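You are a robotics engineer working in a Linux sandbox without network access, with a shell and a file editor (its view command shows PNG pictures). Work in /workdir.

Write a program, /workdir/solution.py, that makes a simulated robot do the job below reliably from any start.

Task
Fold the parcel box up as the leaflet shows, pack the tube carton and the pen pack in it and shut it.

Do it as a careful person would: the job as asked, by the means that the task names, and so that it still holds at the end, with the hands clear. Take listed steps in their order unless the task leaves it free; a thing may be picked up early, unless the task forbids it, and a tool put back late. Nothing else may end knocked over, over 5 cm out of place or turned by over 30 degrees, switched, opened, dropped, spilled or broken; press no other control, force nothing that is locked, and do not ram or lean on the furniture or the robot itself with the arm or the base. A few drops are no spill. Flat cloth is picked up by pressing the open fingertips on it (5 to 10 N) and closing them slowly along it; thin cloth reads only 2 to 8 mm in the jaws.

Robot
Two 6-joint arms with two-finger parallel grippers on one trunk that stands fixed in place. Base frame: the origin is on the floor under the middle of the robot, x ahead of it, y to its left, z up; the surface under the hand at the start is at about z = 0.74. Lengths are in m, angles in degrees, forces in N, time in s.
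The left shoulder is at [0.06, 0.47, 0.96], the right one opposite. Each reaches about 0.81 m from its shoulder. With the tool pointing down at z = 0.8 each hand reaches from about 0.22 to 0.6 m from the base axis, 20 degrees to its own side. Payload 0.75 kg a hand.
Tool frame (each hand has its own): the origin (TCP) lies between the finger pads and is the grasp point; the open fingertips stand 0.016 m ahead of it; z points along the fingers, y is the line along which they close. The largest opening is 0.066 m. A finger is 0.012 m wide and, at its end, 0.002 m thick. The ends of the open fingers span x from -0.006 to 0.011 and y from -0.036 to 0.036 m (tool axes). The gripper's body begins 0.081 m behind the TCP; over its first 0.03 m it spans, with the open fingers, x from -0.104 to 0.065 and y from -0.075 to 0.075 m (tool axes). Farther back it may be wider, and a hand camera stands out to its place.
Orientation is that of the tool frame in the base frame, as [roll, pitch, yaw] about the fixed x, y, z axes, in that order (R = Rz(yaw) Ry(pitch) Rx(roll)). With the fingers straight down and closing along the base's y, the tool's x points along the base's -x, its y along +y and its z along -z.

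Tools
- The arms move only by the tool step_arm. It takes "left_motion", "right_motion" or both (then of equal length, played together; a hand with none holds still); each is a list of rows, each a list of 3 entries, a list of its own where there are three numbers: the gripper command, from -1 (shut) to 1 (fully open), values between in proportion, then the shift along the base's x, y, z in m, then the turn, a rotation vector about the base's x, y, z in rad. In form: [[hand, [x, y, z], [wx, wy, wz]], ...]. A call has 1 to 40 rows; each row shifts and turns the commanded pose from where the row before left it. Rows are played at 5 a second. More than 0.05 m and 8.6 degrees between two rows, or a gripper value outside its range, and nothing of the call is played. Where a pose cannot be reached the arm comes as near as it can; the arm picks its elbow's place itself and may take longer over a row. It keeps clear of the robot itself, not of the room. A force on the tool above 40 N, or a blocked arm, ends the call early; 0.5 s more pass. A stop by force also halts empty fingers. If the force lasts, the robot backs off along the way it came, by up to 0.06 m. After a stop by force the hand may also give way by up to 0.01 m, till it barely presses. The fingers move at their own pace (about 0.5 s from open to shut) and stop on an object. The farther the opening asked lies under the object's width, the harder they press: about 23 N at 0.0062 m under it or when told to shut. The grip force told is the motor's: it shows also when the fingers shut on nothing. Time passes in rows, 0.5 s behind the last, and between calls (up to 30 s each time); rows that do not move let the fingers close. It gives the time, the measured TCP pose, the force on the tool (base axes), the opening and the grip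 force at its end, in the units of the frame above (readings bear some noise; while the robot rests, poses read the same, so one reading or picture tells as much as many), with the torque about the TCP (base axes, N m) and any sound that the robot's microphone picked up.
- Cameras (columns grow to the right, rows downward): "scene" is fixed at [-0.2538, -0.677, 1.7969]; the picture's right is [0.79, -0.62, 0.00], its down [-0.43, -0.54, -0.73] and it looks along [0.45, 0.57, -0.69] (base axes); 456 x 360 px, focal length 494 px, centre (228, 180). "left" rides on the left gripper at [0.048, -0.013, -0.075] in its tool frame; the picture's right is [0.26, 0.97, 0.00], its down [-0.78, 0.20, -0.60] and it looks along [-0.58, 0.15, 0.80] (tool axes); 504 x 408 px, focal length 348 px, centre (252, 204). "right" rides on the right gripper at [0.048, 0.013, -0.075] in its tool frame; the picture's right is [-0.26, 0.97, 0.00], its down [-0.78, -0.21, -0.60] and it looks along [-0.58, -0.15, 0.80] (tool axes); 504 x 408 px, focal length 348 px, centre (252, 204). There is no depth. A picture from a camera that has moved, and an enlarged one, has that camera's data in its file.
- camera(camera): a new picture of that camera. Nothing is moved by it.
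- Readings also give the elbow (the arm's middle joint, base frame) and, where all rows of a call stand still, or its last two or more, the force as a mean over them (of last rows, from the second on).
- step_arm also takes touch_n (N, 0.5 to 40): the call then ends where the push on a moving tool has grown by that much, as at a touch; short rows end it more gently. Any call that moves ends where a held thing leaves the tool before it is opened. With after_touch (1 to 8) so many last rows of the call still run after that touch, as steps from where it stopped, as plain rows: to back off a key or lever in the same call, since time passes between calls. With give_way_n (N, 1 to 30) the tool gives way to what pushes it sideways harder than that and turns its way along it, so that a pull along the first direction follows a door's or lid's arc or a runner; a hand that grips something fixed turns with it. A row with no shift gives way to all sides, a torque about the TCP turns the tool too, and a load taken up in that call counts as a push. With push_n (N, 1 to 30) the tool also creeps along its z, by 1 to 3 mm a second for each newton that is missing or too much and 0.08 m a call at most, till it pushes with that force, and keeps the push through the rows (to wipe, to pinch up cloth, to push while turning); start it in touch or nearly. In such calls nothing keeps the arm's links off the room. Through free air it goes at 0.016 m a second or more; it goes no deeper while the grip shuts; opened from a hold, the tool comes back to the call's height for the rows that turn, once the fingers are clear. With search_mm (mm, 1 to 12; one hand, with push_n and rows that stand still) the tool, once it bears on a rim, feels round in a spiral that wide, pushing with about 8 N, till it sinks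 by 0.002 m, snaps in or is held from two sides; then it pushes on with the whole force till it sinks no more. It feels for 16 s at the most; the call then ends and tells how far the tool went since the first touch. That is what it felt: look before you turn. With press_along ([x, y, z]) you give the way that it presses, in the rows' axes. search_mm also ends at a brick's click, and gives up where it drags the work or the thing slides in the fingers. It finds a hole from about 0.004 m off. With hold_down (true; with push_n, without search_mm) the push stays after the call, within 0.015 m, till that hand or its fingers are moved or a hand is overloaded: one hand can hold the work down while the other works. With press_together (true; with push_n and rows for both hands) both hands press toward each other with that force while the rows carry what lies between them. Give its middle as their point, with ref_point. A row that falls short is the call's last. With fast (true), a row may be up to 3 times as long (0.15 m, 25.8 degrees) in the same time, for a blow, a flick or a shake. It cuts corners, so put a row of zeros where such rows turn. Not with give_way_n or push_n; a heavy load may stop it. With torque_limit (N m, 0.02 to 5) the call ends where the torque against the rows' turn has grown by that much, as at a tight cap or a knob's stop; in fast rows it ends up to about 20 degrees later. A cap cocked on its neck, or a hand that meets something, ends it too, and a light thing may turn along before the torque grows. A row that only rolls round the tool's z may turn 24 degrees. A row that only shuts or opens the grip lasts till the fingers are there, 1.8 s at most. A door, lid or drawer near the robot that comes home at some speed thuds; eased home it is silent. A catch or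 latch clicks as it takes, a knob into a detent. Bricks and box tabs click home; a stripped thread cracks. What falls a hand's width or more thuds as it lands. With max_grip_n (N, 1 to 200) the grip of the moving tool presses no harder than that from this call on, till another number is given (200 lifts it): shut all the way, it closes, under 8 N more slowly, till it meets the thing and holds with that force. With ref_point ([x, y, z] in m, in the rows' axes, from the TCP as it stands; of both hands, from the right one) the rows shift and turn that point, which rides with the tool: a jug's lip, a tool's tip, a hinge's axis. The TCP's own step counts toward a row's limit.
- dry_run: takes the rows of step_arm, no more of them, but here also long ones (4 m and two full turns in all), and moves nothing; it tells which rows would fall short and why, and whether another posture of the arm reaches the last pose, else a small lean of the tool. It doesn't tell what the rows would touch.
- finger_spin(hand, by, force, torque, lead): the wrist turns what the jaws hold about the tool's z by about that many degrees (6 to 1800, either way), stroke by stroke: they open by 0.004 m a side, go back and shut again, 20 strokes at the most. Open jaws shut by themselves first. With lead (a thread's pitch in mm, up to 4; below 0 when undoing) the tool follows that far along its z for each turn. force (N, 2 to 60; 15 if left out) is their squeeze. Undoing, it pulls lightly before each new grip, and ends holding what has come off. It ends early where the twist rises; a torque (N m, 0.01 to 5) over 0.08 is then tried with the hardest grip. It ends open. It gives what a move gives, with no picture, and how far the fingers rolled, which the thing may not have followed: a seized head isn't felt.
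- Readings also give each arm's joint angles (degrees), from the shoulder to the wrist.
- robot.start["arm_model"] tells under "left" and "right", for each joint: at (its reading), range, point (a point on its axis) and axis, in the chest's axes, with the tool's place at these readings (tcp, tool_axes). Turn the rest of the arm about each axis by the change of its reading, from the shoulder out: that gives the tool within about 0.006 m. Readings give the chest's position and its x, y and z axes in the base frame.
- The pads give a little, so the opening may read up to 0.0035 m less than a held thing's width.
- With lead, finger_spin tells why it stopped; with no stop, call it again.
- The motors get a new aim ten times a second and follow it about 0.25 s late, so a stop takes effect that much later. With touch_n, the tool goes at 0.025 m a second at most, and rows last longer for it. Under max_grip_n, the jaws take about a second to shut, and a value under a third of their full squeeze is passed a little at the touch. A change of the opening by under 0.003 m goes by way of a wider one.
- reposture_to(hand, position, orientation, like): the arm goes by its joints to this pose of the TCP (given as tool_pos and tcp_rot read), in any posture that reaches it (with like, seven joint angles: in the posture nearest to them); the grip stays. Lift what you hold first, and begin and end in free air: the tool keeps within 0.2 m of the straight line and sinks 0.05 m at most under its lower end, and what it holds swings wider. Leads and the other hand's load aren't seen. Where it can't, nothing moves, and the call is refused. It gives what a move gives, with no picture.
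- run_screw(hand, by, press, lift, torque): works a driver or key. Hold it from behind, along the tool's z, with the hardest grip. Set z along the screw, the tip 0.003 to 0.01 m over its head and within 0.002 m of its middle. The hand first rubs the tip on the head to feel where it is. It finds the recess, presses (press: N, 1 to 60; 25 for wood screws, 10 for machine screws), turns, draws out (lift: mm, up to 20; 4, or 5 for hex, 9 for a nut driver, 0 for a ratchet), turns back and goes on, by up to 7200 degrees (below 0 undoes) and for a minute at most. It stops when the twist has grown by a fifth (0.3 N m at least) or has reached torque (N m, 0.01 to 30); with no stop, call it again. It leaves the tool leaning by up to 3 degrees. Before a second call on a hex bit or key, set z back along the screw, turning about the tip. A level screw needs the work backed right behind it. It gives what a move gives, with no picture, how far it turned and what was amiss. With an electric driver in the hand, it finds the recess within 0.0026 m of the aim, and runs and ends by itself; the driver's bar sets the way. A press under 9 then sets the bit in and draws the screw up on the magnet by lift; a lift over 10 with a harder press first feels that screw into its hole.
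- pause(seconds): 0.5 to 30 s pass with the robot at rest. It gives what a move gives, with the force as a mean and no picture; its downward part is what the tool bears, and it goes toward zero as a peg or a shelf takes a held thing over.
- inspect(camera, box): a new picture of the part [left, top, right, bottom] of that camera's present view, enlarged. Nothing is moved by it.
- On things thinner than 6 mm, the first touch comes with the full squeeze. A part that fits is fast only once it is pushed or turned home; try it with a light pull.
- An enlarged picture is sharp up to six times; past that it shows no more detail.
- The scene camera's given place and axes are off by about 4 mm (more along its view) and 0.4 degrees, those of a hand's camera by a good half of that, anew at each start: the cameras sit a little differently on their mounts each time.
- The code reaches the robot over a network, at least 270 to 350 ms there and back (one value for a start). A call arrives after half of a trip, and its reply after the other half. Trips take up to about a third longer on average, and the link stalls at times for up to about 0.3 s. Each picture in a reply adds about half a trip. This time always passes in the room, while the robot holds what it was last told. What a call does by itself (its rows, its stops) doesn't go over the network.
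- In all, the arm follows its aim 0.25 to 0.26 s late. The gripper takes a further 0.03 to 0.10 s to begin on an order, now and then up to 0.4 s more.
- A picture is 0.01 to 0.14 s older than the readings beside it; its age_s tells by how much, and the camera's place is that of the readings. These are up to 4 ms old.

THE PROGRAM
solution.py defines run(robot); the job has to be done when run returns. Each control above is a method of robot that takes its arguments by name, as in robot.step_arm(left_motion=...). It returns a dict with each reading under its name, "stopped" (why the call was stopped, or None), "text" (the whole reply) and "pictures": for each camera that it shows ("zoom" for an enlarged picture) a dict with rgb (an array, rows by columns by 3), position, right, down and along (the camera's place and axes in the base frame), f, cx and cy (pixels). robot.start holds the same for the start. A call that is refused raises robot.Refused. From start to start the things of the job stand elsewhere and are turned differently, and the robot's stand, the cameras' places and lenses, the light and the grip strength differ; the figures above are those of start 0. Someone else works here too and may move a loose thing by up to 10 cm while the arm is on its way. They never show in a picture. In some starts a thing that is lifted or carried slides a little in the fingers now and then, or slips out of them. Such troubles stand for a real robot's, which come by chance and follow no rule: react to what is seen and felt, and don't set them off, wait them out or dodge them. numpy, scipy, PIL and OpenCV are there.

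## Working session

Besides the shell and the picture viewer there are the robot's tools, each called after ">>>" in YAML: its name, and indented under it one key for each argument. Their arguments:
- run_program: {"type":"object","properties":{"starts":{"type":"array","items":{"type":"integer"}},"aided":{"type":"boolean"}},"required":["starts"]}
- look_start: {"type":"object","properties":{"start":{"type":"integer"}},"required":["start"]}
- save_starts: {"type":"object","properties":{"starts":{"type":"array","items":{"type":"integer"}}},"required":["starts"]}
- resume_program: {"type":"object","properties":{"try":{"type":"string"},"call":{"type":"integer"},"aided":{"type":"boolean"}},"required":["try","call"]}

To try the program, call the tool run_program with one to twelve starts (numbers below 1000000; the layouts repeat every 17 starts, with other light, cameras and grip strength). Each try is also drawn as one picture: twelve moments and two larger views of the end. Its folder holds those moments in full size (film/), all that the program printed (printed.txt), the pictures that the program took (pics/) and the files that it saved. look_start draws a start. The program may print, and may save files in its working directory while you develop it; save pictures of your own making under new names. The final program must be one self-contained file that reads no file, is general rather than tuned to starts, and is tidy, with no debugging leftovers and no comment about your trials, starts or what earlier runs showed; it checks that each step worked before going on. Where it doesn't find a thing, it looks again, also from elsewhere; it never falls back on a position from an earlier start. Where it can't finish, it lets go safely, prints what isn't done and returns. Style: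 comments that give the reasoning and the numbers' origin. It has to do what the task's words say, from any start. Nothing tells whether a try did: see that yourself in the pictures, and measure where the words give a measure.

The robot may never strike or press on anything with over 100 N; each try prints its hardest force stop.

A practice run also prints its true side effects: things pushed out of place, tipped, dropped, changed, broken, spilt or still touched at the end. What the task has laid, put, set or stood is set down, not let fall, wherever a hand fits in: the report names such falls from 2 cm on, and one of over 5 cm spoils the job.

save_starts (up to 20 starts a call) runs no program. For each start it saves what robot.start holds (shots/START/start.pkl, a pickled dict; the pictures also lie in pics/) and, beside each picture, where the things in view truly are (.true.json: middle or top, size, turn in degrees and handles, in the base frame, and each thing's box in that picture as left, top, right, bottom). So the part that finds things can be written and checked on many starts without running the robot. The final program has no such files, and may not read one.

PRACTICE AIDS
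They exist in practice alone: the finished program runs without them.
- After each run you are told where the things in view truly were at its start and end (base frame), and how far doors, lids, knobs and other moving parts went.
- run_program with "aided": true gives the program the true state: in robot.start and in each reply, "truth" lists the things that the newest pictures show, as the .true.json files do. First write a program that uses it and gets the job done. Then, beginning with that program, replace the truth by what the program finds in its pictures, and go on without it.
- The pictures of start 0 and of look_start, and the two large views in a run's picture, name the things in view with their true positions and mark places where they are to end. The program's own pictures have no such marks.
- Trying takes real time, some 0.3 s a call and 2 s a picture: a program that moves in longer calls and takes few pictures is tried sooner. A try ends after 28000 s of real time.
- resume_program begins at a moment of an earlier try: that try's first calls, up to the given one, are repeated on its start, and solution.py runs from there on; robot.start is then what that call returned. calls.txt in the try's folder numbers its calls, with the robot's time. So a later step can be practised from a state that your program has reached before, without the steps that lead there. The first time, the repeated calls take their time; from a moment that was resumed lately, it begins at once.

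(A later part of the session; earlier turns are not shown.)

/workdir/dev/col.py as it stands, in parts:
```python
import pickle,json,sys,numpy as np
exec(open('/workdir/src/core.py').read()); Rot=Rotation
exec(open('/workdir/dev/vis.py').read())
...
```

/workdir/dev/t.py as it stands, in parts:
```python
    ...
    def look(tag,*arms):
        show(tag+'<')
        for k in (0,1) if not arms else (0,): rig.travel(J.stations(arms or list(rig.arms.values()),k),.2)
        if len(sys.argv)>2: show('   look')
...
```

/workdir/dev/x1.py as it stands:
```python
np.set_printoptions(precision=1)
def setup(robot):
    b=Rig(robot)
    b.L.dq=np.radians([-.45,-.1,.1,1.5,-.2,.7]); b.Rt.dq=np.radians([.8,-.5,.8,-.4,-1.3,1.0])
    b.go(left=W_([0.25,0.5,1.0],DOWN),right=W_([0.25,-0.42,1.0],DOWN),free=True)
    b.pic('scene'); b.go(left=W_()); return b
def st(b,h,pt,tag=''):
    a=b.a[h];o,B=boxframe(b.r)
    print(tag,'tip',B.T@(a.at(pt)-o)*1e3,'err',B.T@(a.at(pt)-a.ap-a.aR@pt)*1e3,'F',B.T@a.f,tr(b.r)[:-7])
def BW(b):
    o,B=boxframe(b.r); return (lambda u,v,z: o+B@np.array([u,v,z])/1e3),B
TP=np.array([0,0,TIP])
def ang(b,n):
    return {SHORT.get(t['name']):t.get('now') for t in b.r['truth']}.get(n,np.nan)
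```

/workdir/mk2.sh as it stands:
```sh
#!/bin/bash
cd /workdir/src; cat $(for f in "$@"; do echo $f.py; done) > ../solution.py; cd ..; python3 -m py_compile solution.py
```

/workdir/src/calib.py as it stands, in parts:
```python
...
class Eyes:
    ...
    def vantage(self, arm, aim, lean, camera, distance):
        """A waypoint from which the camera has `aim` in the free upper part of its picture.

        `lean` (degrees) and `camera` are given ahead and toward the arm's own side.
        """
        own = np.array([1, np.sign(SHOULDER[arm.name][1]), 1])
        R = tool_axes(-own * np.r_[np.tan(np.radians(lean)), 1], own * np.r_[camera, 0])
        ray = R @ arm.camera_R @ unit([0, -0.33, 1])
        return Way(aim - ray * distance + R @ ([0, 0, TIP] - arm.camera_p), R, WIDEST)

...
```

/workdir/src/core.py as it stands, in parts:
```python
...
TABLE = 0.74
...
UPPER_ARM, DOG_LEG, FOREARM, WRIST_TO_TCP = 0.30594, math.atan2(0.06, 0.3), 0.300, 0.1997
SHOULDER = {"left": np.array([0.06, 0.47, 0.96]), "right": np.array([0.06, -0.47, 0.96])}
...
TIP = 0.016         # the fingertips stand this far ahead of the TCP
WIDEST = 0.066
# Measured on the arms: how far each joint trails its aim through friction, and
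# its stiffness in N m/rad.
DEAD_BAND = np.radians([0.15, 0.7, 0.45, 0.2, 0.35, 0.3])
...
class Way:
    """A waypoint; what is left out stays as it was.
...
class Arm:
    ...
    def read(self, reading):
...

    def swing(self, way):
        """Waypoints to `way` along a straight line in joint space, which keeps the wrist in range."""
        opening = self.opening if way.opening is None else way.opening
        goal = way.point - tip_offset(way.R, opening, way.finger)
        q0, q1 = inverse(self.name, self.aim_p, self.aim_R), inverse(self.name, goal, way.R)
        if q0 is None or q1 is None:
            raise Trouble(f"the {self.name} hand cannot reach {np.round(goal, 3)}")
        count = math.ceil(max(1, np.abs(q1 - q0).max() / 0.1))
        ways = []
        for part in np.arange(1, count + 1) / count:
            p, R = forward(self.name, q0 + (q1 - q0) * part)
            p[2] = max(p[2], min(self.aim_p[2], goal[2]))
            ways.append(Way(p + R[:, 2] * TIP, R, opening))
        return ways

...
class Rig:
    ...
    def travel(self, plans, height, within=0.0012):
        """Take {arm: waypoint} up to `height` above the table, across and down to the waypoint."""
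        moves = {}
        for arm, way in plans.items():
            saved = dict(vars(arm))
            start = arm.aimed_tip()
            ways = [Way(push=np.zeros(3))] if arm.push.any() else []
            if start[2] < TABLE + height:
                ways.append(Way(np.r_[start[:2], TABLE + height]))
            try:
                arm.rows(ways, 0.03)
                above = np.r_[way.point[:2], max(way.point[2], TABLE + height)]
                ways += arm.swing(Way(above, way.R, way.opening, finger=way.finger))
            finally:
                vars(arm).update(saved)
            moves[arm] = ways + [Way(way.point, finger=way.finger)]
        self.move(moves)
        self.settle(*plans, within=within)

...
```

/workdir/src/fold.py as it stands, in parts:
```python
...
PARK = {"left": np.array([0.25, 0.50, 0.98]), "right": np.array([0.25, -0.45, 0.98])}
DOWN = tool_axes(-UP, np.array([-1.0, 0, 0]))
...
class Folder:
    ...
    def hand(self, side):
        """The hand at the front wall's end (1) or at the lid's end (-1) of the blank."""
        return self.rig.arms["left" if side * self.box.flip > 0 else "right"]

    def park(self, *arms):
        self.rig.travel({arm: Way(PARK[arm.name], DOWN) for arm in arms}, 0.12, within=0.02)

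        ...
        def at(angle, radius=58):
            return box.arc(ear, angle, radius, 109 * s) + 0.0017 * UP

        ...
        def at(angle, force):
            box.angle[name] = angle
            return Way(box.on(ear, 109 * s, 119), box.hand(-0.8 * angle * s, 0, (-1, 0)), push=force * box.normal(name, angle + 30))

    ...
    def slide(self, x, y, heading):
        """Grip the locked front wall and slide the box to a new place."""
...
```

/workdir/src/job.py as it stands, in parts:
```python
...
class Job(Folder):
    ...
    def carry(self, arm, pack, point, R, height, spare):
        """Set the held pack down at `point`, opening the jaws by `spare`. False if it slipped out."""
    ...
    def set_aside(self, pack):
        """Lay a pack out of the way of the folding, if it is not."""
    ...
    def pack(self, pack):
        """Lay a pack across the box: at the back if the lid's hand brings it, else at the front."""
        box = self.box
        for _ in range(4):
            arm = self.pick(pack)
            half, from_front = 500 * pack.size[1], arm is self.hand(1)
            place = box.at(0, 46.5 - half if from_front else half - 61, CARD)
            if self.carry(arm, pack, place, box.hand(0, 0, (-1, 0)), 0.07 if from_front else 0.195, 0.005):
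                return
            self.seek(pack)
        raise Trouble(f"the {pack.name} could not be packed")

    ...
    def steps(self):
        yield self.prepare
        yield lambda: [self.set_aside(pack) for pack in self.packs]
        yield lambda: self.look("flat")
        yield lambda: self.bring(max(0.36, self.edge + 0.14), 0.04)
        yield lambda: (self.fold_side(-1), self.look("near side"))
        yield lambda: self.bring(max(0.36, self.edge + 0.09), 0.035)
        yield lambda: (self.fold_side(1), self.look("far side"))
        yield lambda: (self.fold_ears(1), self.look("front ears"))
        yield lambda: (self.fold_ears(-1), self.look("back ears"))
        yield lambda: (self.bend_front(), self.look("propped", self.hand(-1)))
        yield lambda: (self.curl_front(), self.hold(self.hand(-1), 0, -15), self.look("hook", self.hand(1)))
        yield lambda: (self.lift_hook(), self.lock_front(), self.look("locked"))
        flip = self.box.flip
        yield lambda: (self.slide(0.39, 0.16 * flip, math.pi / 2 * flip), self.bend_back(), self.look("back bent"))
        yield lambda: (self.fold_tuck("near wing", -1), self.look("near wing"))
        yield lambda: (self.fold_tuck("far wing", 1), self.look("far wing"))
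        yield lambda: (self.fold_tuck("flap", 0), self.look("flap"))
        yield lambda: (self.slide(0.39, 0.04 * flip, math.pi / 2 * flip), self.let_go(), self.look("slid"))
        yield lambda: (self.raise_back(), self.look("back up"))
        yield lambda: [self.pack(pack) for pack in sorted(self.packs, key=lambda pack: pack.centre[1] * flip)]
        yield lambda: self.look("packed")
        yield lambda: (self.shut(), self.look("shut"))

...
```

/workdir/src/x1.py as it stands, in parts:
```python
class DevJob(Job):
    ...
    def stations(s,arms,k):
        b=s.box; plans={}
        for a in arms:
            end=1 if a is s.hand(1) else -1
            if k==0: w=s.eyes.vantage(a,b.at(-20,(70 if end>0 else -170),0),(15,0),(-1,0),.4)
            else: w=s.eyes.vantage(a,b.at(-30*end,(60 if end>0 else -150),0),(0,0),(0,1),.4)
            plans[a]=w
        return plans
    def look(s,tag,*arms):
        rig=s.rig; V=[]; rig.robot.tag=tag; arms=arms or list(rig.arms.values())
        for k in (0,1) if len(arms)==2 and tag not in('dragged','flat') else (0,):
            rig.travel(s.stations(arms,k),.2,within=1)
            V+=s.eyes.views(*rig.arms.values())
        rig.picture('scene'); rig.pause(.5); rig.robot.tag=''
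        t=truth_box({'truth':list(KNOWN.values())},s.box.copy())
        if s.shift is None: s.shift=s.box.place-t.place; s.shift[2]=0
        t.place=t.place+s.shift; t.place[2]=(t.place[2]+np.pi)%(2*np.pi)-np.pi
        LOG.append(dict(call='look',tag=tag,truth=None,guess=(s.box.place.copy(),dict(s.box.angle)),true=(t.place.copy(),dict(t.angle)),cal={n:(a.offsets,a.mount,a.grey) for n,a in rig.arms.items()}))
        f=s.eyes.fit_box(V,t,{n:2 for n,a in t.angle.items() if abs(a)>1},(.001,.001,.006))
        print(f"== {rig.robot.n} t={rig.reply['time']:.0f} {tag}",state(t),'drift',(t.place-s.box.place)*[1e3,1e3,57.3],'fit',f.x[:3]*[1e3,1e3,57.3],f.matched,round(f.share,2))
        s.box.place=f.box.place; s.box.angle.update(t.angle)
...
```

View /workdir/start0/pics/000_scene.png

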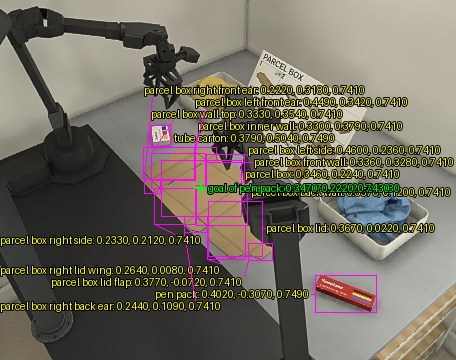

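```bash
cd /workdir && python3 - <<'E'
import re
def sub(f,a,b,n=1):
    s=open(f).read(); assert a in s,(f,a); open(f,'w').write(s.replace(a,b) if n==0 else s.replace(a,b,n))
sub('src/core.py','''    def swing(self, way):''','''    def reachable(self, point, R):
        """`point` for the fingertips, drawn level toward the shoulder if the arm would be at full stretch."""
        wrist = point - R[:, 2] * (TIP + WRIST_TO_TCP) - SHOULDER[self.name]
        excess = max(1 - math.sqrt(STRETCH ** 2 - wrist[2] ** 2) / np.linalg.norm(wrist[:2]), 0)
        return point - excess * np.r_[wrist[:2], 0]

    def swing(self, way):''')
sub('src/core.py','''WIDEST = 0.066
''','''WIDEST = 0.066
STRETCH = 0.585     # shoulder to wrist with the elbow still bent by 30 degrees
''')
sub('src/core.py','''                ways.append(Way(np.r_[start[:2], TABLE + height]))''','''                ways.append(Way(arm.reachable(np.r_[start[:2], TABLE + height], arm.aim_R)))''')
sub('src/core.py','''                above = np.r_[way.point[:2], max(way.point[2], TABLE + height)]
''','''                above = arm.reachable(np.r_[way.point[:2], max(way.point[2], TABLE + height)], way.R)
''')
sub('src/calib.py','''        return Way(aim - ray * distance + R @ ([0, 0, TIP] - arm.camera_p), R, WIDEST)''','''        return Way(arm.reachable(aim - ray * distance + R @ ([0, 0, TIP] - arm.camera_p), R), R, WIDEST)''')
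sub('src/x1.py','''            if k==0: w=s.eyes.vantage(a,b.at(-20,(70 if end>0 else -170),0),(15,0),(-1,0),.4)
            else: w=s.eyes.vantage(a,b.at(-30*end,(60 if end>0 else -150),0),(0,0),(0,1),.4)''','''            if k==0: w=s.eyes.vantage(a,b.at(0,(50 if end>0 else -130),20),(0,15),(0,1),.35)
            else: w=s.eyes.vantage(a,b.at(-10,(60 if end>0 else -170),20),(0,25),(-1,0),.35)''')
sub('src/x1.py','rig.travel(s.stations(arms,k),.2,within=1)','rig.travel(s.stations(arms,k),.2 if s.box.angle["back"]>20 else .11,within=1)')
sub('src/job.py','max(0.36, self.edge + 0.14), 0.04','max(0.405, self.edge + 0.13), 0.04')
sub('src/job.py','max(0.36, self.edge + 0.09), 0.035','max(0.36, self.edge + 0.07), 0.035')
sub('dev/t.py','rig.travel(J.stations(arms or list(rig.arms.values()),k),.2)','rig.travel(J.stations(arms or list(rig.arms.values()),k),.2 if J.box.angle["back"]>20 else .11)')
E
python3 dev/t.py "[(.37,.096,57,.175)]" 1 & python3 dev/t.py "[(.41,-.077,-60,.3)]" > /tmp/o2; wait; cat /tmp/o2
```

```text
0.37 0.096 57 0.175
flat<            t=33 gap=601 low=69 reach=0.399 qm=38 q4=31 plat=93 {}
   look          t=47 gap=244 low=156 reach=0.424 qm=54 q4=49 plat=144 {}
dragged<         t=57 gap=213 low=70 reach=0.521 qm=20 q4=51 plat=138 {}
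   look          t=69 gap=183 low=121 reach=0.531 qm=25 q4=54 plat=147 {}
near side<       t=149 gap=18 low=24 reach=0.564 qm=7 q4=26 plat=22 {'L near front ear': (0, 0), 'L near side': (0, 0)}
   look          t=163 gap=42 low=59 reach=0.526 qm=17 q4=38 plat=110 {}
dragged<         t=173 gap=203 low=70 reach=0.526 qm=20 q4=55 plat=114 {}
   look          t=187 gap=185 low=121 reach=0.507 qm=30 q4=59 plat=126 {}
far side<        t=268 gap=21 low=24 reach=0.581 qm=6 q4=24 plat=84 {'L far front ear': (0, 0), 'L far side': (0, 0)}
   look          t=283 gap=50 low=59 reach=0.551 qm=24 q4=25 plat=85 {}
front ears<      t=332 gap=21 low=29 reach=0.520 qm=21 q4=27 plat=21 {'L near front ear': (0, 0), 'L far front ear': (0, 0)}
   look          t=346 gap=71 low=63 reach=0.496 qm=31 q4=29 plat=115 {}
back ears<       t=396 gap=25 low=29 reach=0.570 qm=11 q4=30 plat=22 {'R near back ear': (0, 0), 'R near side': (4, 24), 'R far back ear': (0, 0), 'R far side': (4, 24)}
   look          t=408 gap=71 low=63 reach=0.548 qm=24 q4=31 plat=115 {}
propped<         t=421 gap=90 low=25 reach=0.499 qm=26 q4=42 plat=20 {'R near side': (0, 0)}
   look          t=426 gap=119 low=25 reach=0.504 qm=32 q4=50 plat=56 {}
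hook<            t=455 gap=12 low=24 reach=0.563 qm=5 q4=27 plat=79 {'R far back ear': (5, 99)}
   look          t=460 gap=164 low=24 reach=0.420 qm=46 q4=41 plat=114 {}
locked<          t=510 gap=16 low=13 reach=0.488 qm=23 q4=27 plat=114 {'L inner': (0, 4), 'L front': (0, 0), 'L top': (0, 32)}
   look          t=522 gap=74 low=107 reach=0.495 qm=35 q4=33 plat=129 {}
back bent<       t=556 gap=115 low=26 reach=0.474 qm=30 q4=39 plat=116 {'L inner': (0, 4), 'L front': (0, 4), 'L top': (0, 24)}
   look          t=569 gap=201 low=58 reach=0.505 qm=34 q4=46 plat=146 {}
near wing<       t=605 gap=15 low=19 reach=0.528 qm=17 q4=28 plat=10 {'R near wing': (5, 32)}
   look          t=619 gap=91 low=101 reach=0.529 qm=23 q4=35 plat=66 {}
far wing<        t=655 gap=19 low=19 reach=0.552 qm=12 q4=40 plat=164 {'R far wing': (5, 32)}
   look          t=668 gap=85 low=101 reach=0.553 qm=18 q4=50 plat=170 {}
flap<            t=696 gap=28 low=25 reach=0.540 qm=15 q4=37 plat=144 {}
   look          t=709 gap=59 low=101 reach=0.541 qm=21 q4=42 plat=151 {}
slid<            t=719 gap=276 low=88 reach=0.488 qm=28 q4=44 plat=146 {'L front': (0, 4), 'L top': (0, 24), 'L inner': (0, 4)}
   look          t=731 gap=251 low=157 reach=0.494 qm=35 q4=56 plat=170 {}
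back up<         t=763 gap=75 low=27 reach=0.474 qm=26 q4=32 plat=42 {'L top': (3, 44), 'L inner': (4, 44), 'L near front ear': (6, 52), 'L near side': (0, 0), 'R lid': (0, 16), 'R flap': (0, 32)}
   look          t=775 gap=265 low=132 reach=0.439 qm=41 q4=40 plat=90 {}
packed<          t=815 gap=0 low=69 reach=0.585 qm=8 q4=33 plat=140 {'L top': (5, 44), 'L inner': (5, 40)}
   look          t=827 gap=0 low=164 reach=0.585 qm=16 q4=61 plat=172 {}
shut<            t=893 gap=29 low=42 reach=0.493 qm=26 q4=32 plat=42 {'L top': (3, 44), 'L inner': (4, 44), 'L near front ear': (6, 52), 'L near side': (0, 0), 'R lid': (0, 20), 'L flap': (0, 12), 'L lid': (0, 0), 'R back': (0, 0)}
   look          t=906 gap=142 low=91 reach=0.483 qm=38 q4=37 plat=151 {}
0.41 -0.077 -60 0.3
flat<            t=33 gap=601 low=69 reach=0.399 qm=38 q4=31 plat=93 {}
dragged<         t=55 gap=218 low=70 reach=0.538 qm=17 q4=49 plat=158 {}
near side<       t=147 gap=18 low=24 reach=0.584 qm=1 q4=28 plat=47 {'R near front ear': (0, 0), 'R near side': (0, 0)}
dragged<         t=171 gap=42 low=59 reach=0.544 qm=14 q4=41 plat=124 {}
far side<        t=265 gap=21 low=24 reach=0.589 qm=3 q4=25 plat=94 {'R far front ear': (0, 0), 'R far side': (0, 0)}
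front ears<      t=330 gap=21 low=29 reach=0.558 qm=21 q4=26 plat=23 {'R near front ear': (0, 0), 'R far front ear': (0, 0)}
back ears<       t=393 gap=25 low=29 reach=0.576 qm=9 q4=30 plat=23 {'L near back ear': (0, 0), 'L near side': (4, 24), 'L far back ear': (0, 0), 'L far side': (4, 24)}
propped<         t=419 gap=71 low=25 reach=0.555 qm=22 q4=32 plat=26 {'L near side': (0, 0)}
hook<            t=452 gap=12 low=24 reach=0.568 qm=4 q4=28 plat=65 {'L far back ear': (5, 99)}
locked<          t=507 gap=16 low=13 reach=0.494 qm=22 q4=28 plat=124 {'R inner': (0, 4), 'R front': (0, 0), 'R top': (0, 32)}
back bent<       t=553 gap=74 low=26 reach=0.501 qm=30 q4=34 plat=126 {'R inner': (0, 4), 'R front': (0, 4), 'R top': (0, 24)}
near wing<       t=599 gap=15 low=19 reach=0.528 qm=17 q4=28 plat=10 {'L near wing': (5, 32)}
far wing<        t=646 gap=19 low=19 reach=0.552 qm=12 q4=35 plat=66 {'L far wing': (5, 32)}
flap<            t=685 gap=28 low=25 reach=0.553 qm=15 q4=37 plat=144 {}
slid<            t=705 gap=59 low=88 reach=0.541 qm=21 q4=42 plat=146 {'R front': (0, 4), 'R top': (0, 24), 'R inner': (0, 4)}
back up<         t=748 gap=75 low=27 reach=0.494 qm=26 q4=32 plat=42 {'R top': (3, 44), 'R inner': (4, 44), 'R near front ear': (6, 52), 'R near side': (0, 0), 'L lid': (0, 16), 'L flap': (0, 32)}
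packed<          t=800 gap=0 low=69 reach=0.585 qm=6 q4=33 plat=90 {'R top': (5, 44), 'R inner': (5, 40)}
shut<            t=878 gap=0 low=42 reach=0.585 qm=15 q4=32 plat=42 {'R top': (3, 44), 'R inner': (4, 44), 'R near front ear': (6, 52), 'R near side': (0, 0), 'L lid': (0, 20), 'R flap': (0, 12), 'R lid': (0, 0), 'L back': (0, 0)}
```

```bash
cd /workdir && cat > dev/ed.py <<'E'
def sub(f,a,b,n=1):
    f='/workdir/'+f; s=open(f).read(); assert a in s,(f,a); open(f,'w').write(s.replace(a,b) if n==0 else s.replace(a,b,n))
E
python3 - <<'E'
import sys; sys.path.insert(0,'dev')
from ed import sub
sub('src/job.py','''            if self.carry(arm, pack, place, box.hand(0, 0, (-1, 0)), 0.07 if from_front else 0.195, 0.005):
                return
''','''            height = 0.07 if from_front else 0.195
            placed = self.carry(arm, pack, place, box.hand(0, 0, (-1, 0)), height, 0.005)
            self.rig.travel({arm: Way(PARK[arm.name], DOWN)}, 0.2, within=1)
            if placed:
                return
''')
sub('src/job.py','''        yield lambda: [self.set_aside(pack) for pack in self.packs]''','''        yield lambda: (self.park(*self.rig.arms.values()), [self.set_aside(pack) for pack in self.packs])''')
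sub('src/job.py','self.slide(0.39, 0.16','self.slide(0.40, 0.16')
E
python3 dev/t.py "[(.41,-.077,-60,.26)]" | tail -3; ./mk2.sh core box sight calib fold job dev x1
```

```text
back up<         t=759 gap=75 low=27 reach=0.494 qm=26 q4=32 plat=42 {'R top': (3, 44), 'R inner': (4, 44), 'R near front ear': (6, 52), 'R near side': (0, 0), 'L lid': (0, 16), 'L flap': (0, 32)}
packed<          t=826 gap=91 low=69 reach=0.585 qm=6 q4=33 plat=90 {'R top': (5, 44), 'R inner': (5, 40)}
shut<            t=904 gap=29 low=42 reach=0.493 qm=26 q4=32 plat=42 {'R top': (3, 44), 'R inner': (4, 44), 'R near front ear': (6, 52), 'R near side': (0, 0), 'L lid': (0, 20), 'R flap': (0, 12), 'R lid': (0, 0), 'L back': (0, 0)}
```

>>> run_program:
  starts: [1,4,10,13,15,16]
  aided: true

```text
start 1: the program ran to its end; ended at 1275 s after 509 calls; force stops 0; side effects: none; picture: runs/064_start1/film.png
truly, at the start (base frame, m): parcel box middle [0.424, 0.027, 0.741], turned 172.0 degrees; tube carton middle [0.349, 0.321, 0.749], turned -64.0 degrees; parcel box inside top [0.424, 0.025, 0.743], turned 172.0 degrees; pen pack middle [0.441, -0.358, 0.749], turned 44.0 degrees; parcel box right front ear middle [0.326, 0.148, 0.741], turned to -0.0 degrees (shut 90.0, open 0.0); parcel box inner wall middle [0.445, 0.181, 0.741], turned to 0.0 degrees (shut 90.0, open 0.0); parcel box wall top middle [0.442, 0.156, 0.741], turned to -0.0 degrees (shut 90.0, open 0.0); parcel box front wall middle [0.438, 0.13, 0.741], turned to -0.0 degrees (shut 90.0, open 0.0); parcel box right lid wing middle [0.294, -0.164, 0.741], turned to 0.0 degrees (shut 90.0, open 0.0); parcel box lid middle [0.398, -0.175, 0.741], turned to 0.0 degrees (shut 90.0, open 0.0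); parcel box back wall middle [0.411, -0.077, 0.741], turned to -0.0 degrees (shut 90.0, open 0.0); parcel box left front ear middle [0.552, 0.117, 0.741], turned to -0.0 degrees (shut 90.0, open 0.0); parcel box lid flap middle [0.385, -0.269, 0.741], turned to 0.0 degrees (shut 90.0, open 0.0); parcel box left lid wing middle [0.501, -0.191, 0.741], turned to 0.0 degrees (shut 90.0, open 0.0); parcel box left side middle [0.538, 0.012, 0.741], turned to 0.0 degrees (shut 90.0, open 0.0); parcel box left back ear middle [0.524, -0.091, 0.741], turned to 0.0 degrees (shut 90.0, open 0.0)
truly, at the end (base frame, m): parcel box middle [0.395, 0.056, 0.741], turned 179.0 degrees; tube carton middle [0.398, 0.076, 0.752], turned -1.0 degrees; parcel box inside top [0.395, 0.055, 0.743], turned 179.0 degrees; pen pack middle [0.392, 0.011, 0.752], turned -1.0 degrees; parcel box lid flap middle [0.394, -0.02, 0.934], turned to 65.0 degrees (shut 90.0, open 0.0); parcel box wall top middle [0.396, 0.135, 0.787], turned to 80.4 degrees (shut 90.0, open 0.0); parcel box right lid wing middle [0.29, -0.041, 0.855], turned to 10.5 degrees (shut 90.0, open 0.0); parcel box lid middle [0.394, -0.045, 0.853], turned to 45.3 degrees (shut 90.0, open 0.0); parcel box front wall middle [0.396, 0.138, 0.764], turned to 89.4 degrees (shut 90.0, open 0.0); parcel box inner wall middle [0.396, 0.131, 0.766], turned to 98.5 degrees (shut 90.0, open 0.0); parcel box right side middle [0.303, 0.057, 0.764], turned to 88.7 degrees (shut 90.0, open 0.0); parcel box right back ear middle [0.328, -0.023, 0.764], turned to 85.8 degrees (shut 90.0, open 0.0); parcel box back wall middle [0.394, -0.04, 0.759], turned to 51.0 degrees (shut 90.0, open 0.0); parcel box left side middle [0.487, 0.055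, 0.764], turned to 88.7 degrees (shut 90.0, open 0.0); parcel box left back ear middle [0.461, -0.025, 0.765], turned to 85.8 degrees (shut 90.0, open 0.0)
truly, parts that move: parcel box right front ear turns from 90 (shut) to 0 (open) degrees: -0 at the start, -41.4 to 144.1 on the way, 89.6 at the end; parcel box inner wall turns from 90 (shut) to 0 (open) degrees: 0 at the start, 0 to 108.4 on the way, 98.5 at the end; parcel box wall top turns from 90 (shut) to 0 (open) degrees: -0 at the start, -0 to 104.4 on the way, 80.4 at the end; parcel box front wall turns from 90 (shut) to 0 (open) degrees: -0 at the start, -0.2 to 90.5 on the way, 89.4 at the end; parcel box right lid wing turns from 90 (shut) to 0 (open) degrees: 0 at the start, 0 to 42.8 on the way, 10.5 at the end; parcel box lid turns from 90 (shut) to 0 (open) degrees: 0 at the start, -1 to 80 on the way, 45.3 at the end; parcel box back wall turns from 90 (shut) to 0 (open) degrees: -0 at the start, -1.1 to 90.6 on the way, 51 at the end; parcel box left front ear turns from 90 (shut) to 0 (open) degrees: -0 at the start, -44.6 to 143.2 on the way, 89.9 at the end
== 509 t=1275 shut FW=89 WT=80 IW=98 BW=51 LID=45 FL=65 FS=89 FFE=90 FBE=86 FaW=101 NS=89 NFE=90 NBE=86 NW=10 @0.397,0.055,89 drift [ 0.5 16.  -1.3] fit [-0.2  0.1  0.3] 354 0.94

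start 4: the program ran to its end; ended at 189 s after 86 calls; force stops 0; side effects: none; picture: runs/064_start4/film.png
truly, at the start (base frame, m): parcel box middle [0.37, 0.096, 0.741], turned 147.0 degrees; tube carton middle [0.336, 0.452, 0.749], turned -32.0 degrees; parcel box inside top [0.369, 0.094, 0.743], turned 147.0 degrees; pen pack middle [0.405, -0.34, 0.749], turned -98.0 degrees; parcel box right front ear middle [0.332, 0.247, 0.741], turned to -0.0 degrees (shut 90.0, open 0.0); parcel box lid middle [0.259, -0.075, 0.741], turned to 0.0 degrees (shut 90.0, open 0.0); parcel box front wall middle [0.426, 0.183, 0.741], turned to -0.0 degrees (shut 90.0, open 0.0); parcel box wall top middle [0.44, 0.205, 0.741], turned to -0.0 degrees (shut 90.0, open 0.0); parcel box back wall middle [0.313, 0.008, 0.741], turned to -0.0 degrees (shut 90.0, open 0.0); parcel box inner wall middle [0.454, 0.226, 0.741], turned to 0.0 degrees (shut 90.0, open 0.0); parcel box right side middle [0.274, 0.158, 0.741], turned to 0.0 degrees (shut 90.0, open 0.0); parcel box left lid wing middle [0.345, -0.134, 0.741], turned to 0.0 degrees (shut 90.0, open 0.0); parcel box lid flap middle [0.208, -0.154, 0.741], turned to 0.0 degrees (shut 90.0, open 0.0); parcel box left back ear middle [0.409, -0.053, 0.741], turned to 0.0 degrees (shut 90.0, open 0.0); parcel box right back ear middle [0.218, 0.07, 0.741], turned to 0.0 degrees (shut 90.0, open 0.0); parcel box left front ear middle [0.523, 0.124, 0.741], turned to -0.0 degrees (shut 90.0, open 0.0)
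truly, at the end (base frame, m): parcel box middle [0.394, 0.042, 0.741], turned 148.0 degrees; tube carton middle [0.336, 0.452, 0.749], turned -32.0 degrees; parcel box inside top [0.393, 0.041, 0.743], turned 148.0 degrees; pen pack middle [0.392, -0.409, 0.749], turned -180.0 degrees; parcel box right side middle [0.298, 0.103, 0.742], turned to 0.1 degrees (shut 90.0, open 0.0); parcel box right back ear middle [0.242, 0.016, 0.742], turned to 0.2 degrees (shut 90.0, open 0.0); parcel box back wall middle [0.338, -0.046, 0.741], turned to 0.0 degrees (shut 90.0, open 0.0); parcel box wall top middle [0.464, 0.152, 0.742], turned to -0.0 degrees (shut 90.0, open 0.0); parcel box front wall middle [0.45, 0.13, 0.742], turned to 0.0 degrees (shut 90.0, open 0.0); parcel box inner wall middle [0.477, 0.174, 0.742], turned to -0.0 degrees (shut 90.0, open 0.0); parcel box lid middle [0.285, -0.129, 0.741], turned to -0.0 degrees (shut 90.0, open 0.0); parcel box left side middle [0.49, -0.019, 0.742], turned to 0.1 degrees (shut 90.0, open 0.0); parcel box left back ear middle [0.435, -0.106, 0.742], turned to 0.1 degrees (shut 90.0, open 0.0); parcel box left front ear middle [0.547, 0.071, 0.742], turned to 0.0 degrees (shut 90.0, open 0.0); parcel box left lid wing middle [0.372, -0.188, 0.742], turned to 0.0 degrees (shut 90.0, open 0.0); parcel box lid flap middle [0.235, -0.209, 0.741], turned to 0.0 degrees (shut 90.0, open 0.0)
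truly, parts that move: parcel box right front ear turns from 90 (shut) to 0 (open) degrees: -0 at the start, -0 to -0 on the way, 0 at the end; parcel box lid turns from 90 (shut) to 0 (open) degrees: 0 at the start, -0.1 to 0 on the way, -0 at the end; parcel box front wall turns from 90 (shut) to 0 (open) degrees: -0 at the start, -0 to -0 on the way, 0 at the end; parcel box wall top turns from 90 (shut) to 0 (open) degrees: -0 at the start, -0 to -0 on the way, -0 at the end; parcel box back wall turns from 90 (shut) to 0 (open) degrees: -0 at the start, -0 to 0.1 on the way, 0 at the end; parcel box inner wall turns from 90 (shut) to 0 (open) degrees: 0 at the start, 0 to 0 on the way, -0 at the end; parcel box right side turns from 90 (shut) to 0 (open) degrees: 0 at the start, 0 to 0.1 on the way, 0.1 at the end; parcel box left lid wing turns from 90 (shut) to 0 (open) degrees: 0 at the start, 0 to 0 on the way, 0 at the end
move
    raise Trouble(why)
<run_path>.Trouble: right hand out of reach, approached as far as the arm can: row 36 (row 36: joint 6 at its end (1 is at the shoulder); short by 0.022 m and 1.0 degrees)

start 10: the program ran to its end; ended at 877 s after 346 calls; force stops 0; side effects: shirt basket1 is still touched; picture: runs/064_start10/film.png
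truly, at the start (base frame, m): parcel box middle [0.289, 0.129, 0.741], turned 178.0 degrees; parcel box inside top [0.289, 0.128, 0.743], turned 178.0 degrees; pen pack middle [0.376, -0.247, 0.749], turned 85.0 degrees; parcel box back wall middle [0.285, 0.025, 0.741], turned to -0.0 degrees (shut 90.0, open 0.0); parcel box lid middle [0.281, -0.074, 0.741], turned to 0.0 degrees (shut 90.0, open 0.0); parcel box left lid wing middle [0.385, -0.081, 0.741], turned to 0.0 degrees (shut 90.0, open 0.0); parcel box left back ear middle [0.399, 0.021, 0.741], turned to 0.0 degrees (shut 90.0, open 0.0); parcel box lid flap middle [0.278, -0.168, 0.741], turned to 0.0 degrees (shut 90.0, open 0.0); parcel box left front ear middle [0.407, 0.232, 0.741], turned to -0.0 degrees (shut 90.0, open 0.0); yellow painting shirt middle [0.64, 0.481, 0.778], its own corners (two of the hem, then the upper outer ends) [[0.662, 0.511, 0.745], [0.652, 0.453, 0.745], [0.672, 0.386, 0.745], [0.596, 0.531, 0.745]], the middle of its top edge [0.635, 0.446, 0.804], 17% lying open; parcel box left side middle [0.403, 0.125, 0.741], turned to 0.0 degrees (shut 90.0, open 0.0); parcel box inner wall middle [0.295, 0.285, 0.741], turned to 0.0 degrees (shut 90.0, open 0.0); washing basket middle [0.645, 0.47, 0.77], turned -90.0 degrees; parcel box wall top middle [0.294, 0.259, 0.741], turned to -0.0 degrees (shut 90.0, open 0.0); parcel box front wall middle [0.293, 0.234, 0.741], turned to -0.0 degrees (shut 90.0, open 0.0); parcel box leaflet middle [0.669, 0.126, 0.873], turned -90.0 degrees
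truly, at the end (base frame, m): parcel box middle [0.417, 0.164, 0.741], turned 178.0 degrees; tube carton middle [0.357, 0.44, 0.749], turned -118.0 degrees; parcel box inside top [0.417, 0.162, 0.743], turned 178.0 degrees; pen pack middle [0.392, -0.407, 0.749], turned -1.0 degrees; parcel box lid middle [0.412, -0.039, 0.754], turned to -1.0 degrees (shut 90.0, open 0.0); parcel box left lid wing middle [0.516, -0.044, 0.754], turned to 0.6 degrees (shut 90.0, open 0.0); parcel box back wall middle [0.415, 0.06, 0.744], turned to 6.4 degrees (shut 90.0, open 0.0); parcel box lid flap middle [0.41, -0.133, 0.763], turned to 1.4 degrees (shut 90.0, open 0.0); parcel box right lid wing middle [0.321, -0.038, 0.771], turned to 76.8 degrees (shut 90.0, open 0.0); parcel box left back ear middle [0.482, 0.08, 0.765], turned to 81.8 degrees (shut 90.0, open 0.0); parcel box right back ear middle [0.349, 0.084, 0.764], turned to 82.3 degrees (shut 90.0, open 0.0); washing basket middle [0.659, -0.223, 0.77], turned -92.0 degrees; blue painting shirt middle [0.664, -0.234, 0.778], its own corners (two of the hem, then the upper outer ends) [[0.641, -0.263, 0.745], [0.652, -0.205, 0.745], [0.635, -0.138, 0.745], [0.706, -0.285, 0.745]], the middle of its top edge [0.669, -0.199, 0.804], 18% lying open; parcel box left side middle [0.51, 0.161, 0.764], turned to 88.6 degrees (shut 90.0, open 0.0); parcel box right side middle [0.326, 0.166, 0.764], turned to 88.8 degrees (shut 90.0, open 0.0); parcel box leaflet middle [0.669, 0.126, 0.873], turned -90.0 degrees
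truly, parts that move: parcel box back wall turns from 90 (shut) to 0 (open) degrees: -0 at the start, -1.1 to 29.1 on the way, 6.4 at the end; parcel box lid turns from 90 (shut) to 0 (open) degrees: 0 at the start, -1 to 13.4 on the way, -1 at the end; parcel box left lid wing turns from 90 (shut) to 0 (open) degrees: 0 at the start, 0 to 0.6 on the way, 0.6 at the end; parcel box left back ear turns from 90 (shut) to 0 (open) degrees: 0 at the start, -4.1 to 143 on the way, 81.8 at the end; parcel box lid flap turns from 90 (shut) to 0 (open) degrees: 0 at the start, 0 to 1.6 on the way, 1.4 at the end; parcel box left front ear turns from 90 (shut) to 0 (open) degrees: -0 at the start, -47 to 143.3 on the way, 89.6 at the end; parcel box left side turns from 90 (shut) to 0 (open) degrees: 0 at the start, 0 to 136.4 on the way, 88.6 at the end; parcel box inner wall turns from 90 (shut) to 0 (open) degrees: 0 at the start, -0.5 to 110 on the way, 99.8 at the end
~~~~~~~^^^^^^^^^^^^^^^^^^^^^^^
  File "solution.py", line 311, in settle
    raise Trouble(f"the {arm.name} hand met something on its way")
<run_path>.Trouble: the right hand met something on its way

start 13: the program ran to its end; ended at 1219 s after 494 calls; force stops 0; side effects: none; picture: runs/064_start13/film.png
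truly, at the start (base frame, m): parcel box middle [0.415, 0.093, 0.741], turned 170.0 degrees; tube carton middle [0.453, 0.344, 0.749], turned -149.0 degrees; parcel box inside top [0.414, 0.091, 0.743], turned 170.0 degrees; pen pack middle [0.489, -0.32, 0.749], turned -141.0 degrees; parcel box right front ear middle [0.32, 0.217, 0.741], turned to -0.0 degrees (shut 90.0, open 0.0); parcel box front wall middle [0.432, 0.196, 0.741], turned to -0.0 degrees (shut 90.0, open 0.0); parcel box wall top middle [0.437, 0.221, 0.741], turned to -0.0 degrees (shut 90.0, open 0.0); parcel box inner wall middle [0.441, 0.246, 0.741], turned to 0.0 degrees (shut 90.0, open 0.0); parcel box right side middle [0.302, 0.112, 0.741], turned to 0.0 degrees (shut 90.0, open 0.0); parcel box left front ear middle [0.545, 0.179, 0.741], turned to -0.0 degrees (shut 90.0, open 0.0); parcel box right back ear middle [0.285, 0.01, 0.741], turned to 0.0 degrees (shut 90.0, open 0.0); parcel box left side middle [0.527, 0.074, 0.741], turned to 0.0 degrees (shut 90.0, open 0.0); parcel box back wall middle [0.397, -0.01, 0.741], turned to -0.0 degrees (shut 90.0, open 0.0); parcel box right lid wing middle [0.277, -0.093, 0.741], turned to 0.0 degrees (shut 90.0, open 0.0); parcel box lid middle [0.381, -0.107, 0.741], turned to 0.0 degrees (shut 90.0, open 0.0); parcel box left back ear middle [0.51, -0.028, 0.741], turned to 0.0 degrees (shut 90.0, open 0.0)
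truly, at the end (base frame, m): parcel box middle [0.389, 0.058, 0.741], turned 179.0 degrees; tube carton middle [0.39, 0.079, 0.752], turned 179.0 degrees; parcel box inside top [0.389, 0.056, 0.743], turned 179.0 degrees; pen pack middle [0.389, 0.012, 0.752], turned 179.0 degrees; parcel box lid flap middle [0.388, -0.018, 0.934], turned to 66.8 degrees (shut 90.0, open 0.0); parcel box wall top middle [0.391, 0.136, 0.787], turned to 80.5 degrees (shut 90.0, open 0.0); parcel box right lid wing middle [0.283, -0.039, 0.855], turned to 8.4 degrees (shut 90.0, open 0.0); parcel box lid middle [0.387, -0.044, 0.853], turned to 45.1 degrees (shut 90.0, open 0.0); parcel box front wall middle [0.391, 0.14, 0.764], turned to 89.4 degrees (shut 90.0, open 0.0); parcel box inner wall middle [0.391, 0.133, 0.765], turned to 98.4 degrees (shut 90.0, open 0.0); parcel box right side middle [0.297, 0.06, 0.764], turned to 88.8 degrees (shut 90.0, open 0.0); parcel box right back ear middle [0.321, -0.021, 0.764], turned to 85.9 degrees (shut 90.0, open 0.0); parcel box back wall middle [0.387, -0.038, 0.759], turned to 51.0 degrees (shut 90.0, open 0.0); parcel box left side middle [0.481, 0.056, 0.764], turned to 88.7 degrees (shut 90.0, open 0.0); parcel box left back ear middle [0.454, -0.024, 0.764], turned to 85.8 degrees (shut 90.0, open 0.0)
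truly, parts that move: parcel box right front ear turns from 90 (shut) to 0 (open) degrees: -0 at the start, -33.5 to 143.9 on the way, 89.6 at the end; parcel box front wall turns from 90 (shut) to 0 (open) degrees: -0 at the start, -0.1 to 90.5 on the way, 89.4 at the end; parcel box wall top turns from 90 (shut) to 0 (open) degrees: -0 at the start, -0 to 104.3 on the way, 80.5 at the end; parcel box inner wall turns from 90 (shut) to 0 (open) degrees: 0 at the start, -1.2 to 108.3 on the way, 98.4 at the end; parcel box right side turns from 90 (shut) to 0 (open) degrees: 0 at the start, 0 to 146.8 on the way, 88.8 at the end; parcel box left front ear turns from 90 (shut) to 0 (open) degrees: -0 at the start, -52.6 to 143.9 on the way, 89.6 at the end; parcel box right back ear turns from 90 (shut) to 0 (open) degrees: 0 at the start, -28.6 to 90.1 on the way, 85.9 at the end; parcel box left side turns from 90 (shut) to 0 (open) degrees: 0 at the start, 0 to 138 on the way, 88.7 at the end
== 494 t=1219 shut FW=89 WT=80 IW=98 BW=51 LID=45 FL=67 FS=89 FFE=90 FBE=86 FaW=102 NS=89 NFE=90 NBE=86 NW=8 @0.392,0.055,89 drift [ 1.8 16.3  0. ] fit [-0.1 -0.6 -0.4] 429 0.97

start 15: the program ran to its end; ended at 206 s after 97 calls; force stops 0; side effects: none; picture: runs/064_start15/film.png
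truly, at the start (base frame, m): parcel box middle [0.41, -0.077, 0.741], turned 30.0 degrees; tube carton middle [0.329, 0.355, 0.749], turned -30.0 degrees; parcel box inside top [0.409, -0.075, 0.743], turned 30.0 degrees; pen pack middle [0.338, -0.344, 0.749], turned -99.0 degrees; parcel box left side middle [0.311, -0.134, 0.741], turned to 0.0 degrees (shut 90.0, open 0.0); parcel box left front ear middle [0.365, -0.226, 0.741], turned to -0.0 degrees (shut 90.0, open 0.0); parcel box left back ear middle [0.259, -0.045, 0.741], turned to 0.0 degrees (shut 90.0, open 0.0); parcel box front wall middle [0.462, -0.167, 0.741], turned to -0.0 degrees (shut 90.0, open 0.0); parcel box lid middle [0.307, 0.099, 0.741], turned to 0.0 degrees (shut 90.0, open 0.0); parcel box left lid wing middle [0.215, 0.049, 0.741], turned to 0.0 degrees (shut 90.0, open 0.0); parcel box back wall middle [0.357, 0.013, 0.741], turned to -0.0 degrees (shut 90.0, open 0.0); parcel box wall top middle [0.475, -0.189, 0.741], turned to -0.0 degrees (shut 90.0, open 0.0); parcel box inner wall middle [0.488, -0.211, 0.741], turned to 0.0 degrees (shut 90.0, open 0.0); parcel box lid flap middle [0.259, 0.18, 0.741], turned to 0.0 degrees (shut 90.0, open 0.0); parcel box right lid wing middle [0.395, 0.154, 0.741], turned to 0.0 degrees (shut 90.0, open 0.0); parcel box right back ear middle [0.455, 0.07, 0.741], turned to 0.0 degrees (shut 90.0, open 0.0)
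truly, at the end (base frame, m): parcel box middle [0.388, -0.046, 0.741], turned 25.0 degrees; tube carton middle [0.385, 0.418, 0.749], turned 0.0 degrees; parcel box inside top [0.388, -0.045, 0.743], turned 25.0 degrees; pen pack middle [0.387, -0.41, 0.749], turned 180.0 degrees; parcel box left front ear middle [0.33, -0.191, 0.742], turned to 0.0 degrees (shut 90.0, open 0.0); parcel box left side middle [0.285, -0.094, 0.742], turned to 0.2 degrees (shut 90.0, open 0.0); parcel box left back ear middle [0.241, 0.0, 0.742], turned to 0.1 degrees (shut 90.0, open 0.0); parcel box back wall middle [0.344, 0.048, 0.741], turned to -0.0 degrees (shut 90.0, open 0.0); parcel box wall top middle [0.443, -0.164, 0.742], turned to 0.0 degrees (shut 90.0, open 0.0); parcel box front wall middle [0.432, -0.141, 0.742], turned to 0.1 degrees (shut 90.0, open 0.0); parcel box inner wall middle [0.454, -0.187, 0.742], turned to 0.0 degrees (shut 90.0, open 0.0); parcel box left lid wing middle [0.207, 0.097, 0.742], turned to 0.0 degrees (shut 90.0, open 0.0); parcel box lid middle [0.303, 0.138, 0.741], turned to -0.0 degrees (shut 90.0, open 0.0); parcel box right side middle [0.492, 0.002, 0.742], turned to 0.3 degrees (shut 90.0, open 0.0); parcel box right back ear middle [0.448, 0.096, 0.742], turned to 0.2 degrees (shut 90.0, open 0.0); parcel box right front ear middle [0.537, -0.095, 0.742], turned to 0.0 degrees (shut 90.0, open 0.0)
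truly, parts that move: parcel box left side turns from 90 (shut) to 0 (open) degrees: 0 at the start, 0 to 0.2 on the way, 0.2 at the end; parcel box left front ear turns from 90 (shut) to 0 (open) degrees: -0 at the start, -0 to -0 on the way, 0 at the end; parcel box left back ear turns from 90 (shut) to 0 (open) degrees: 0 at the start, 0 to 0.1 on the way, 0.1 at the end; parcel box front wall turns from 90 (shut) to 0 (open) degrees: -0 at the start, -0 to 0.1 on the way, 0.1 at the end; parcel box lid turns from 90 (shut) to 0 (open) degrees: 0 at the start, 0 to 0 on the way, -0 at the end; parcel box left lid wing turns from 90 (shut) to 0 (open) degrees: 0 at the start, 0 to 0 on the way, 0 at the end; parcel box back wall turns from 90 (shut) to 0 (open) degrees: -0 at the start, -0 to -0 on the way, -0 at the end; parcel box wall top turns from 90 (shut) to 0 (open) degrees: -0 at the start, -0 to -0 on the way, 0 at the end

    raise Trouble(why)
<run_path>.Trouble: left hand out of reach, approached as far as the arm can: row 25 (row 25: the arm can't take that pose from this posture; short by 0.006 m and 1.0 degrees)

start 16: the program ran to its end; ended at 1209 s after 487 calls; force stops 0; side effects: post box lid is still touched; post box flap is still touched; picture: runs/064_start16/film.png
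truly, at the start (base frame, m): parcel box middle [0.444, -0.094, 0.741], turned -6.0 degrees; tube carton middle [0.354, 0.364, 0.749], turned -139.0 degrees; parcel box inside top [0.445, -0.092, 0.743], turned -6.0 degrees; pen pack middle [0.421, -0.434, 0.749], turned -175.0 degrees; parcel box inner wall middle [0.428, -0.249, 0.741], turned to 0.0 degrees (shut 90.0, open 0.0); parcel box wall top middle [0.431, -0.223, 0.741], turned to -0.0 degrees (shut 90.0, open 0.0); parcel box front wall middle [0.433, -0.198, 0.741], turned to -0.0 degrees (shut 90.0, open 0.0); parcel box left lid wing middle [0.362, 0.122, 0.741], turned to 0.0 degrees (shut 90.0, open 0.0); parcel box left side middle [0.331, -0.082, 0.741], turned to 0.0 degrees (shut 90.0, open 0.0); parcel box left back ear middle [0.342, 0.021, 0.741], turned to 0.0 degrees (shut 90.0, open 0.0); parcel box lid middle [0.466, 0.108, 0.741], turned to 0.0 degrees (shut 90.0, open 0.0); parcel box right front ear middle [0.547, -0.212, 0.741], turned to -0.0 degrees (shut 90.0, open 0.0); parcel box back wall middle [0.455, 0.01, 0.741], turned to -0.0 degrees (shut 90.0, open 0.0); parcel box lid flap middle [0.475, 0.202, 0.741], turned to 0.0 degrees (shut 90.0, open 0.0); parcel box right side middle [0.558, -0.106, 0.741], turned to 0.0 degrees (shut 90.0, open 0.0); parcel box right lid wing middle [0.569, 0.1, 0.741], turned to 0.0 degrees (shut 90.0, open 0.0)
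truly, at the end (base frame, m): parcel box middle [0.397, -0.086, 0.741], turned -3.0 degrees; tube carton middle [0.401, -0.047, 0.752], turned 177.0 degrees; parcel box inside top [0.397, -0.084, 0.743], turned -3.0 degrees; pen pack middle [0.396, -0.11, 0.752], turned 177.0 degrees; parcel box lid middle [0.399, -0.058, 0.842], turned to 43.2 degrees (shut 90.0, open 0.0); parcel box lid flap middle [0.395, -0.125, 0.886], turned to 82.8 degrees (shut 90.0, open 0.0); parcel box right lid wing middle [0.481, -0.076, 0.832], turned to 101.6 degrees (shut 90.0, open 0.0); parcel box left lid wing middle [0.306, -0.067, 0.832], turned to 72.8 degrees (shut 90.0, open 0.0); parcel box back wall middle [0.401, -0.005, 0.764], turned to 90.6 degrees (shut 90.0, open 0.0); parcel box wall top middle [0.393, -0.164, 0.787], turned to 79.7 degrees (shut 90.0, open 0.0); parcel box inner wall middle [0.394, -0.161, 0.766], turned to 99.3 degrees (shut 90.0, open 0.0); parcel box right back ear middle [0.468, -0.011, 0.764], turned to 90.1 degrees (shut 90.0, open 0.0); parcel box front wall middle [0.393, -0.168, 0.764], turned to 89.5 degrees (shut 90.0, open 0.0); parcel box left back ear middle [0.334, -0.005, 0.764], turned to 90.1 degrees (shut 90.0, open 0.0); parcel box right side middle [0.489, -0.09, 0.764], turned to 88.6 degrees (shut 90.0, open 0.0); parcel box leaflet middle [0.707, 0.024, 0.873], turned -89.0 degrees
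truly, parts that move: parcel box inner wall turns from 90 (shut) to 0 (open) degrees: 0 at the start, -0.6 to 109.2 on the way, 99.3 at the end; parcel box wall top turns from 90 (shut) to 0 (open) degrees: -0 at the start, -0 to 104.8 on the way, 79.7 at the end; parcel box front wall turns from 90 (shut) to 0 (open) degrees: -0 at the start, -0.1 to 90.5 on the way, 89.5 at the end; parcel box left lid wing turns from 90 (shut) to 0 (open) degrees: 0 at the start, 0 to 133.7 on the way, 72.8 at the end; parcel box left side turns from 90 (shut) to 0 (open) degrees: 0 at the start, 0 to 148.4 on the way, 88.4 at the end; parcel box left back ear turns from 90 (shut) to 0 (open) degrees: 0 at the start, -35.8 to 143.9 on the way, 90.1 at the end; parcel box lid turns from 90 (shut) to 0 (open) degrees: 0 at the start, -1.2 to 43.6 on the way, 43.2 at the end; parcel box right front ear turns from 90 (shut) to 0 (open) degrees: -0 at the start, -51.6 to 143.6 on the way, 89.6 at the end
tucker)
    ~~~~~~~~~~^^^^^^^^
  File "solution.py", line 311, in settle
    raise Trouble(f"the {arm.name} hand met something on its way")
<run_path>.Trouble: the right hand met something on its way
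```

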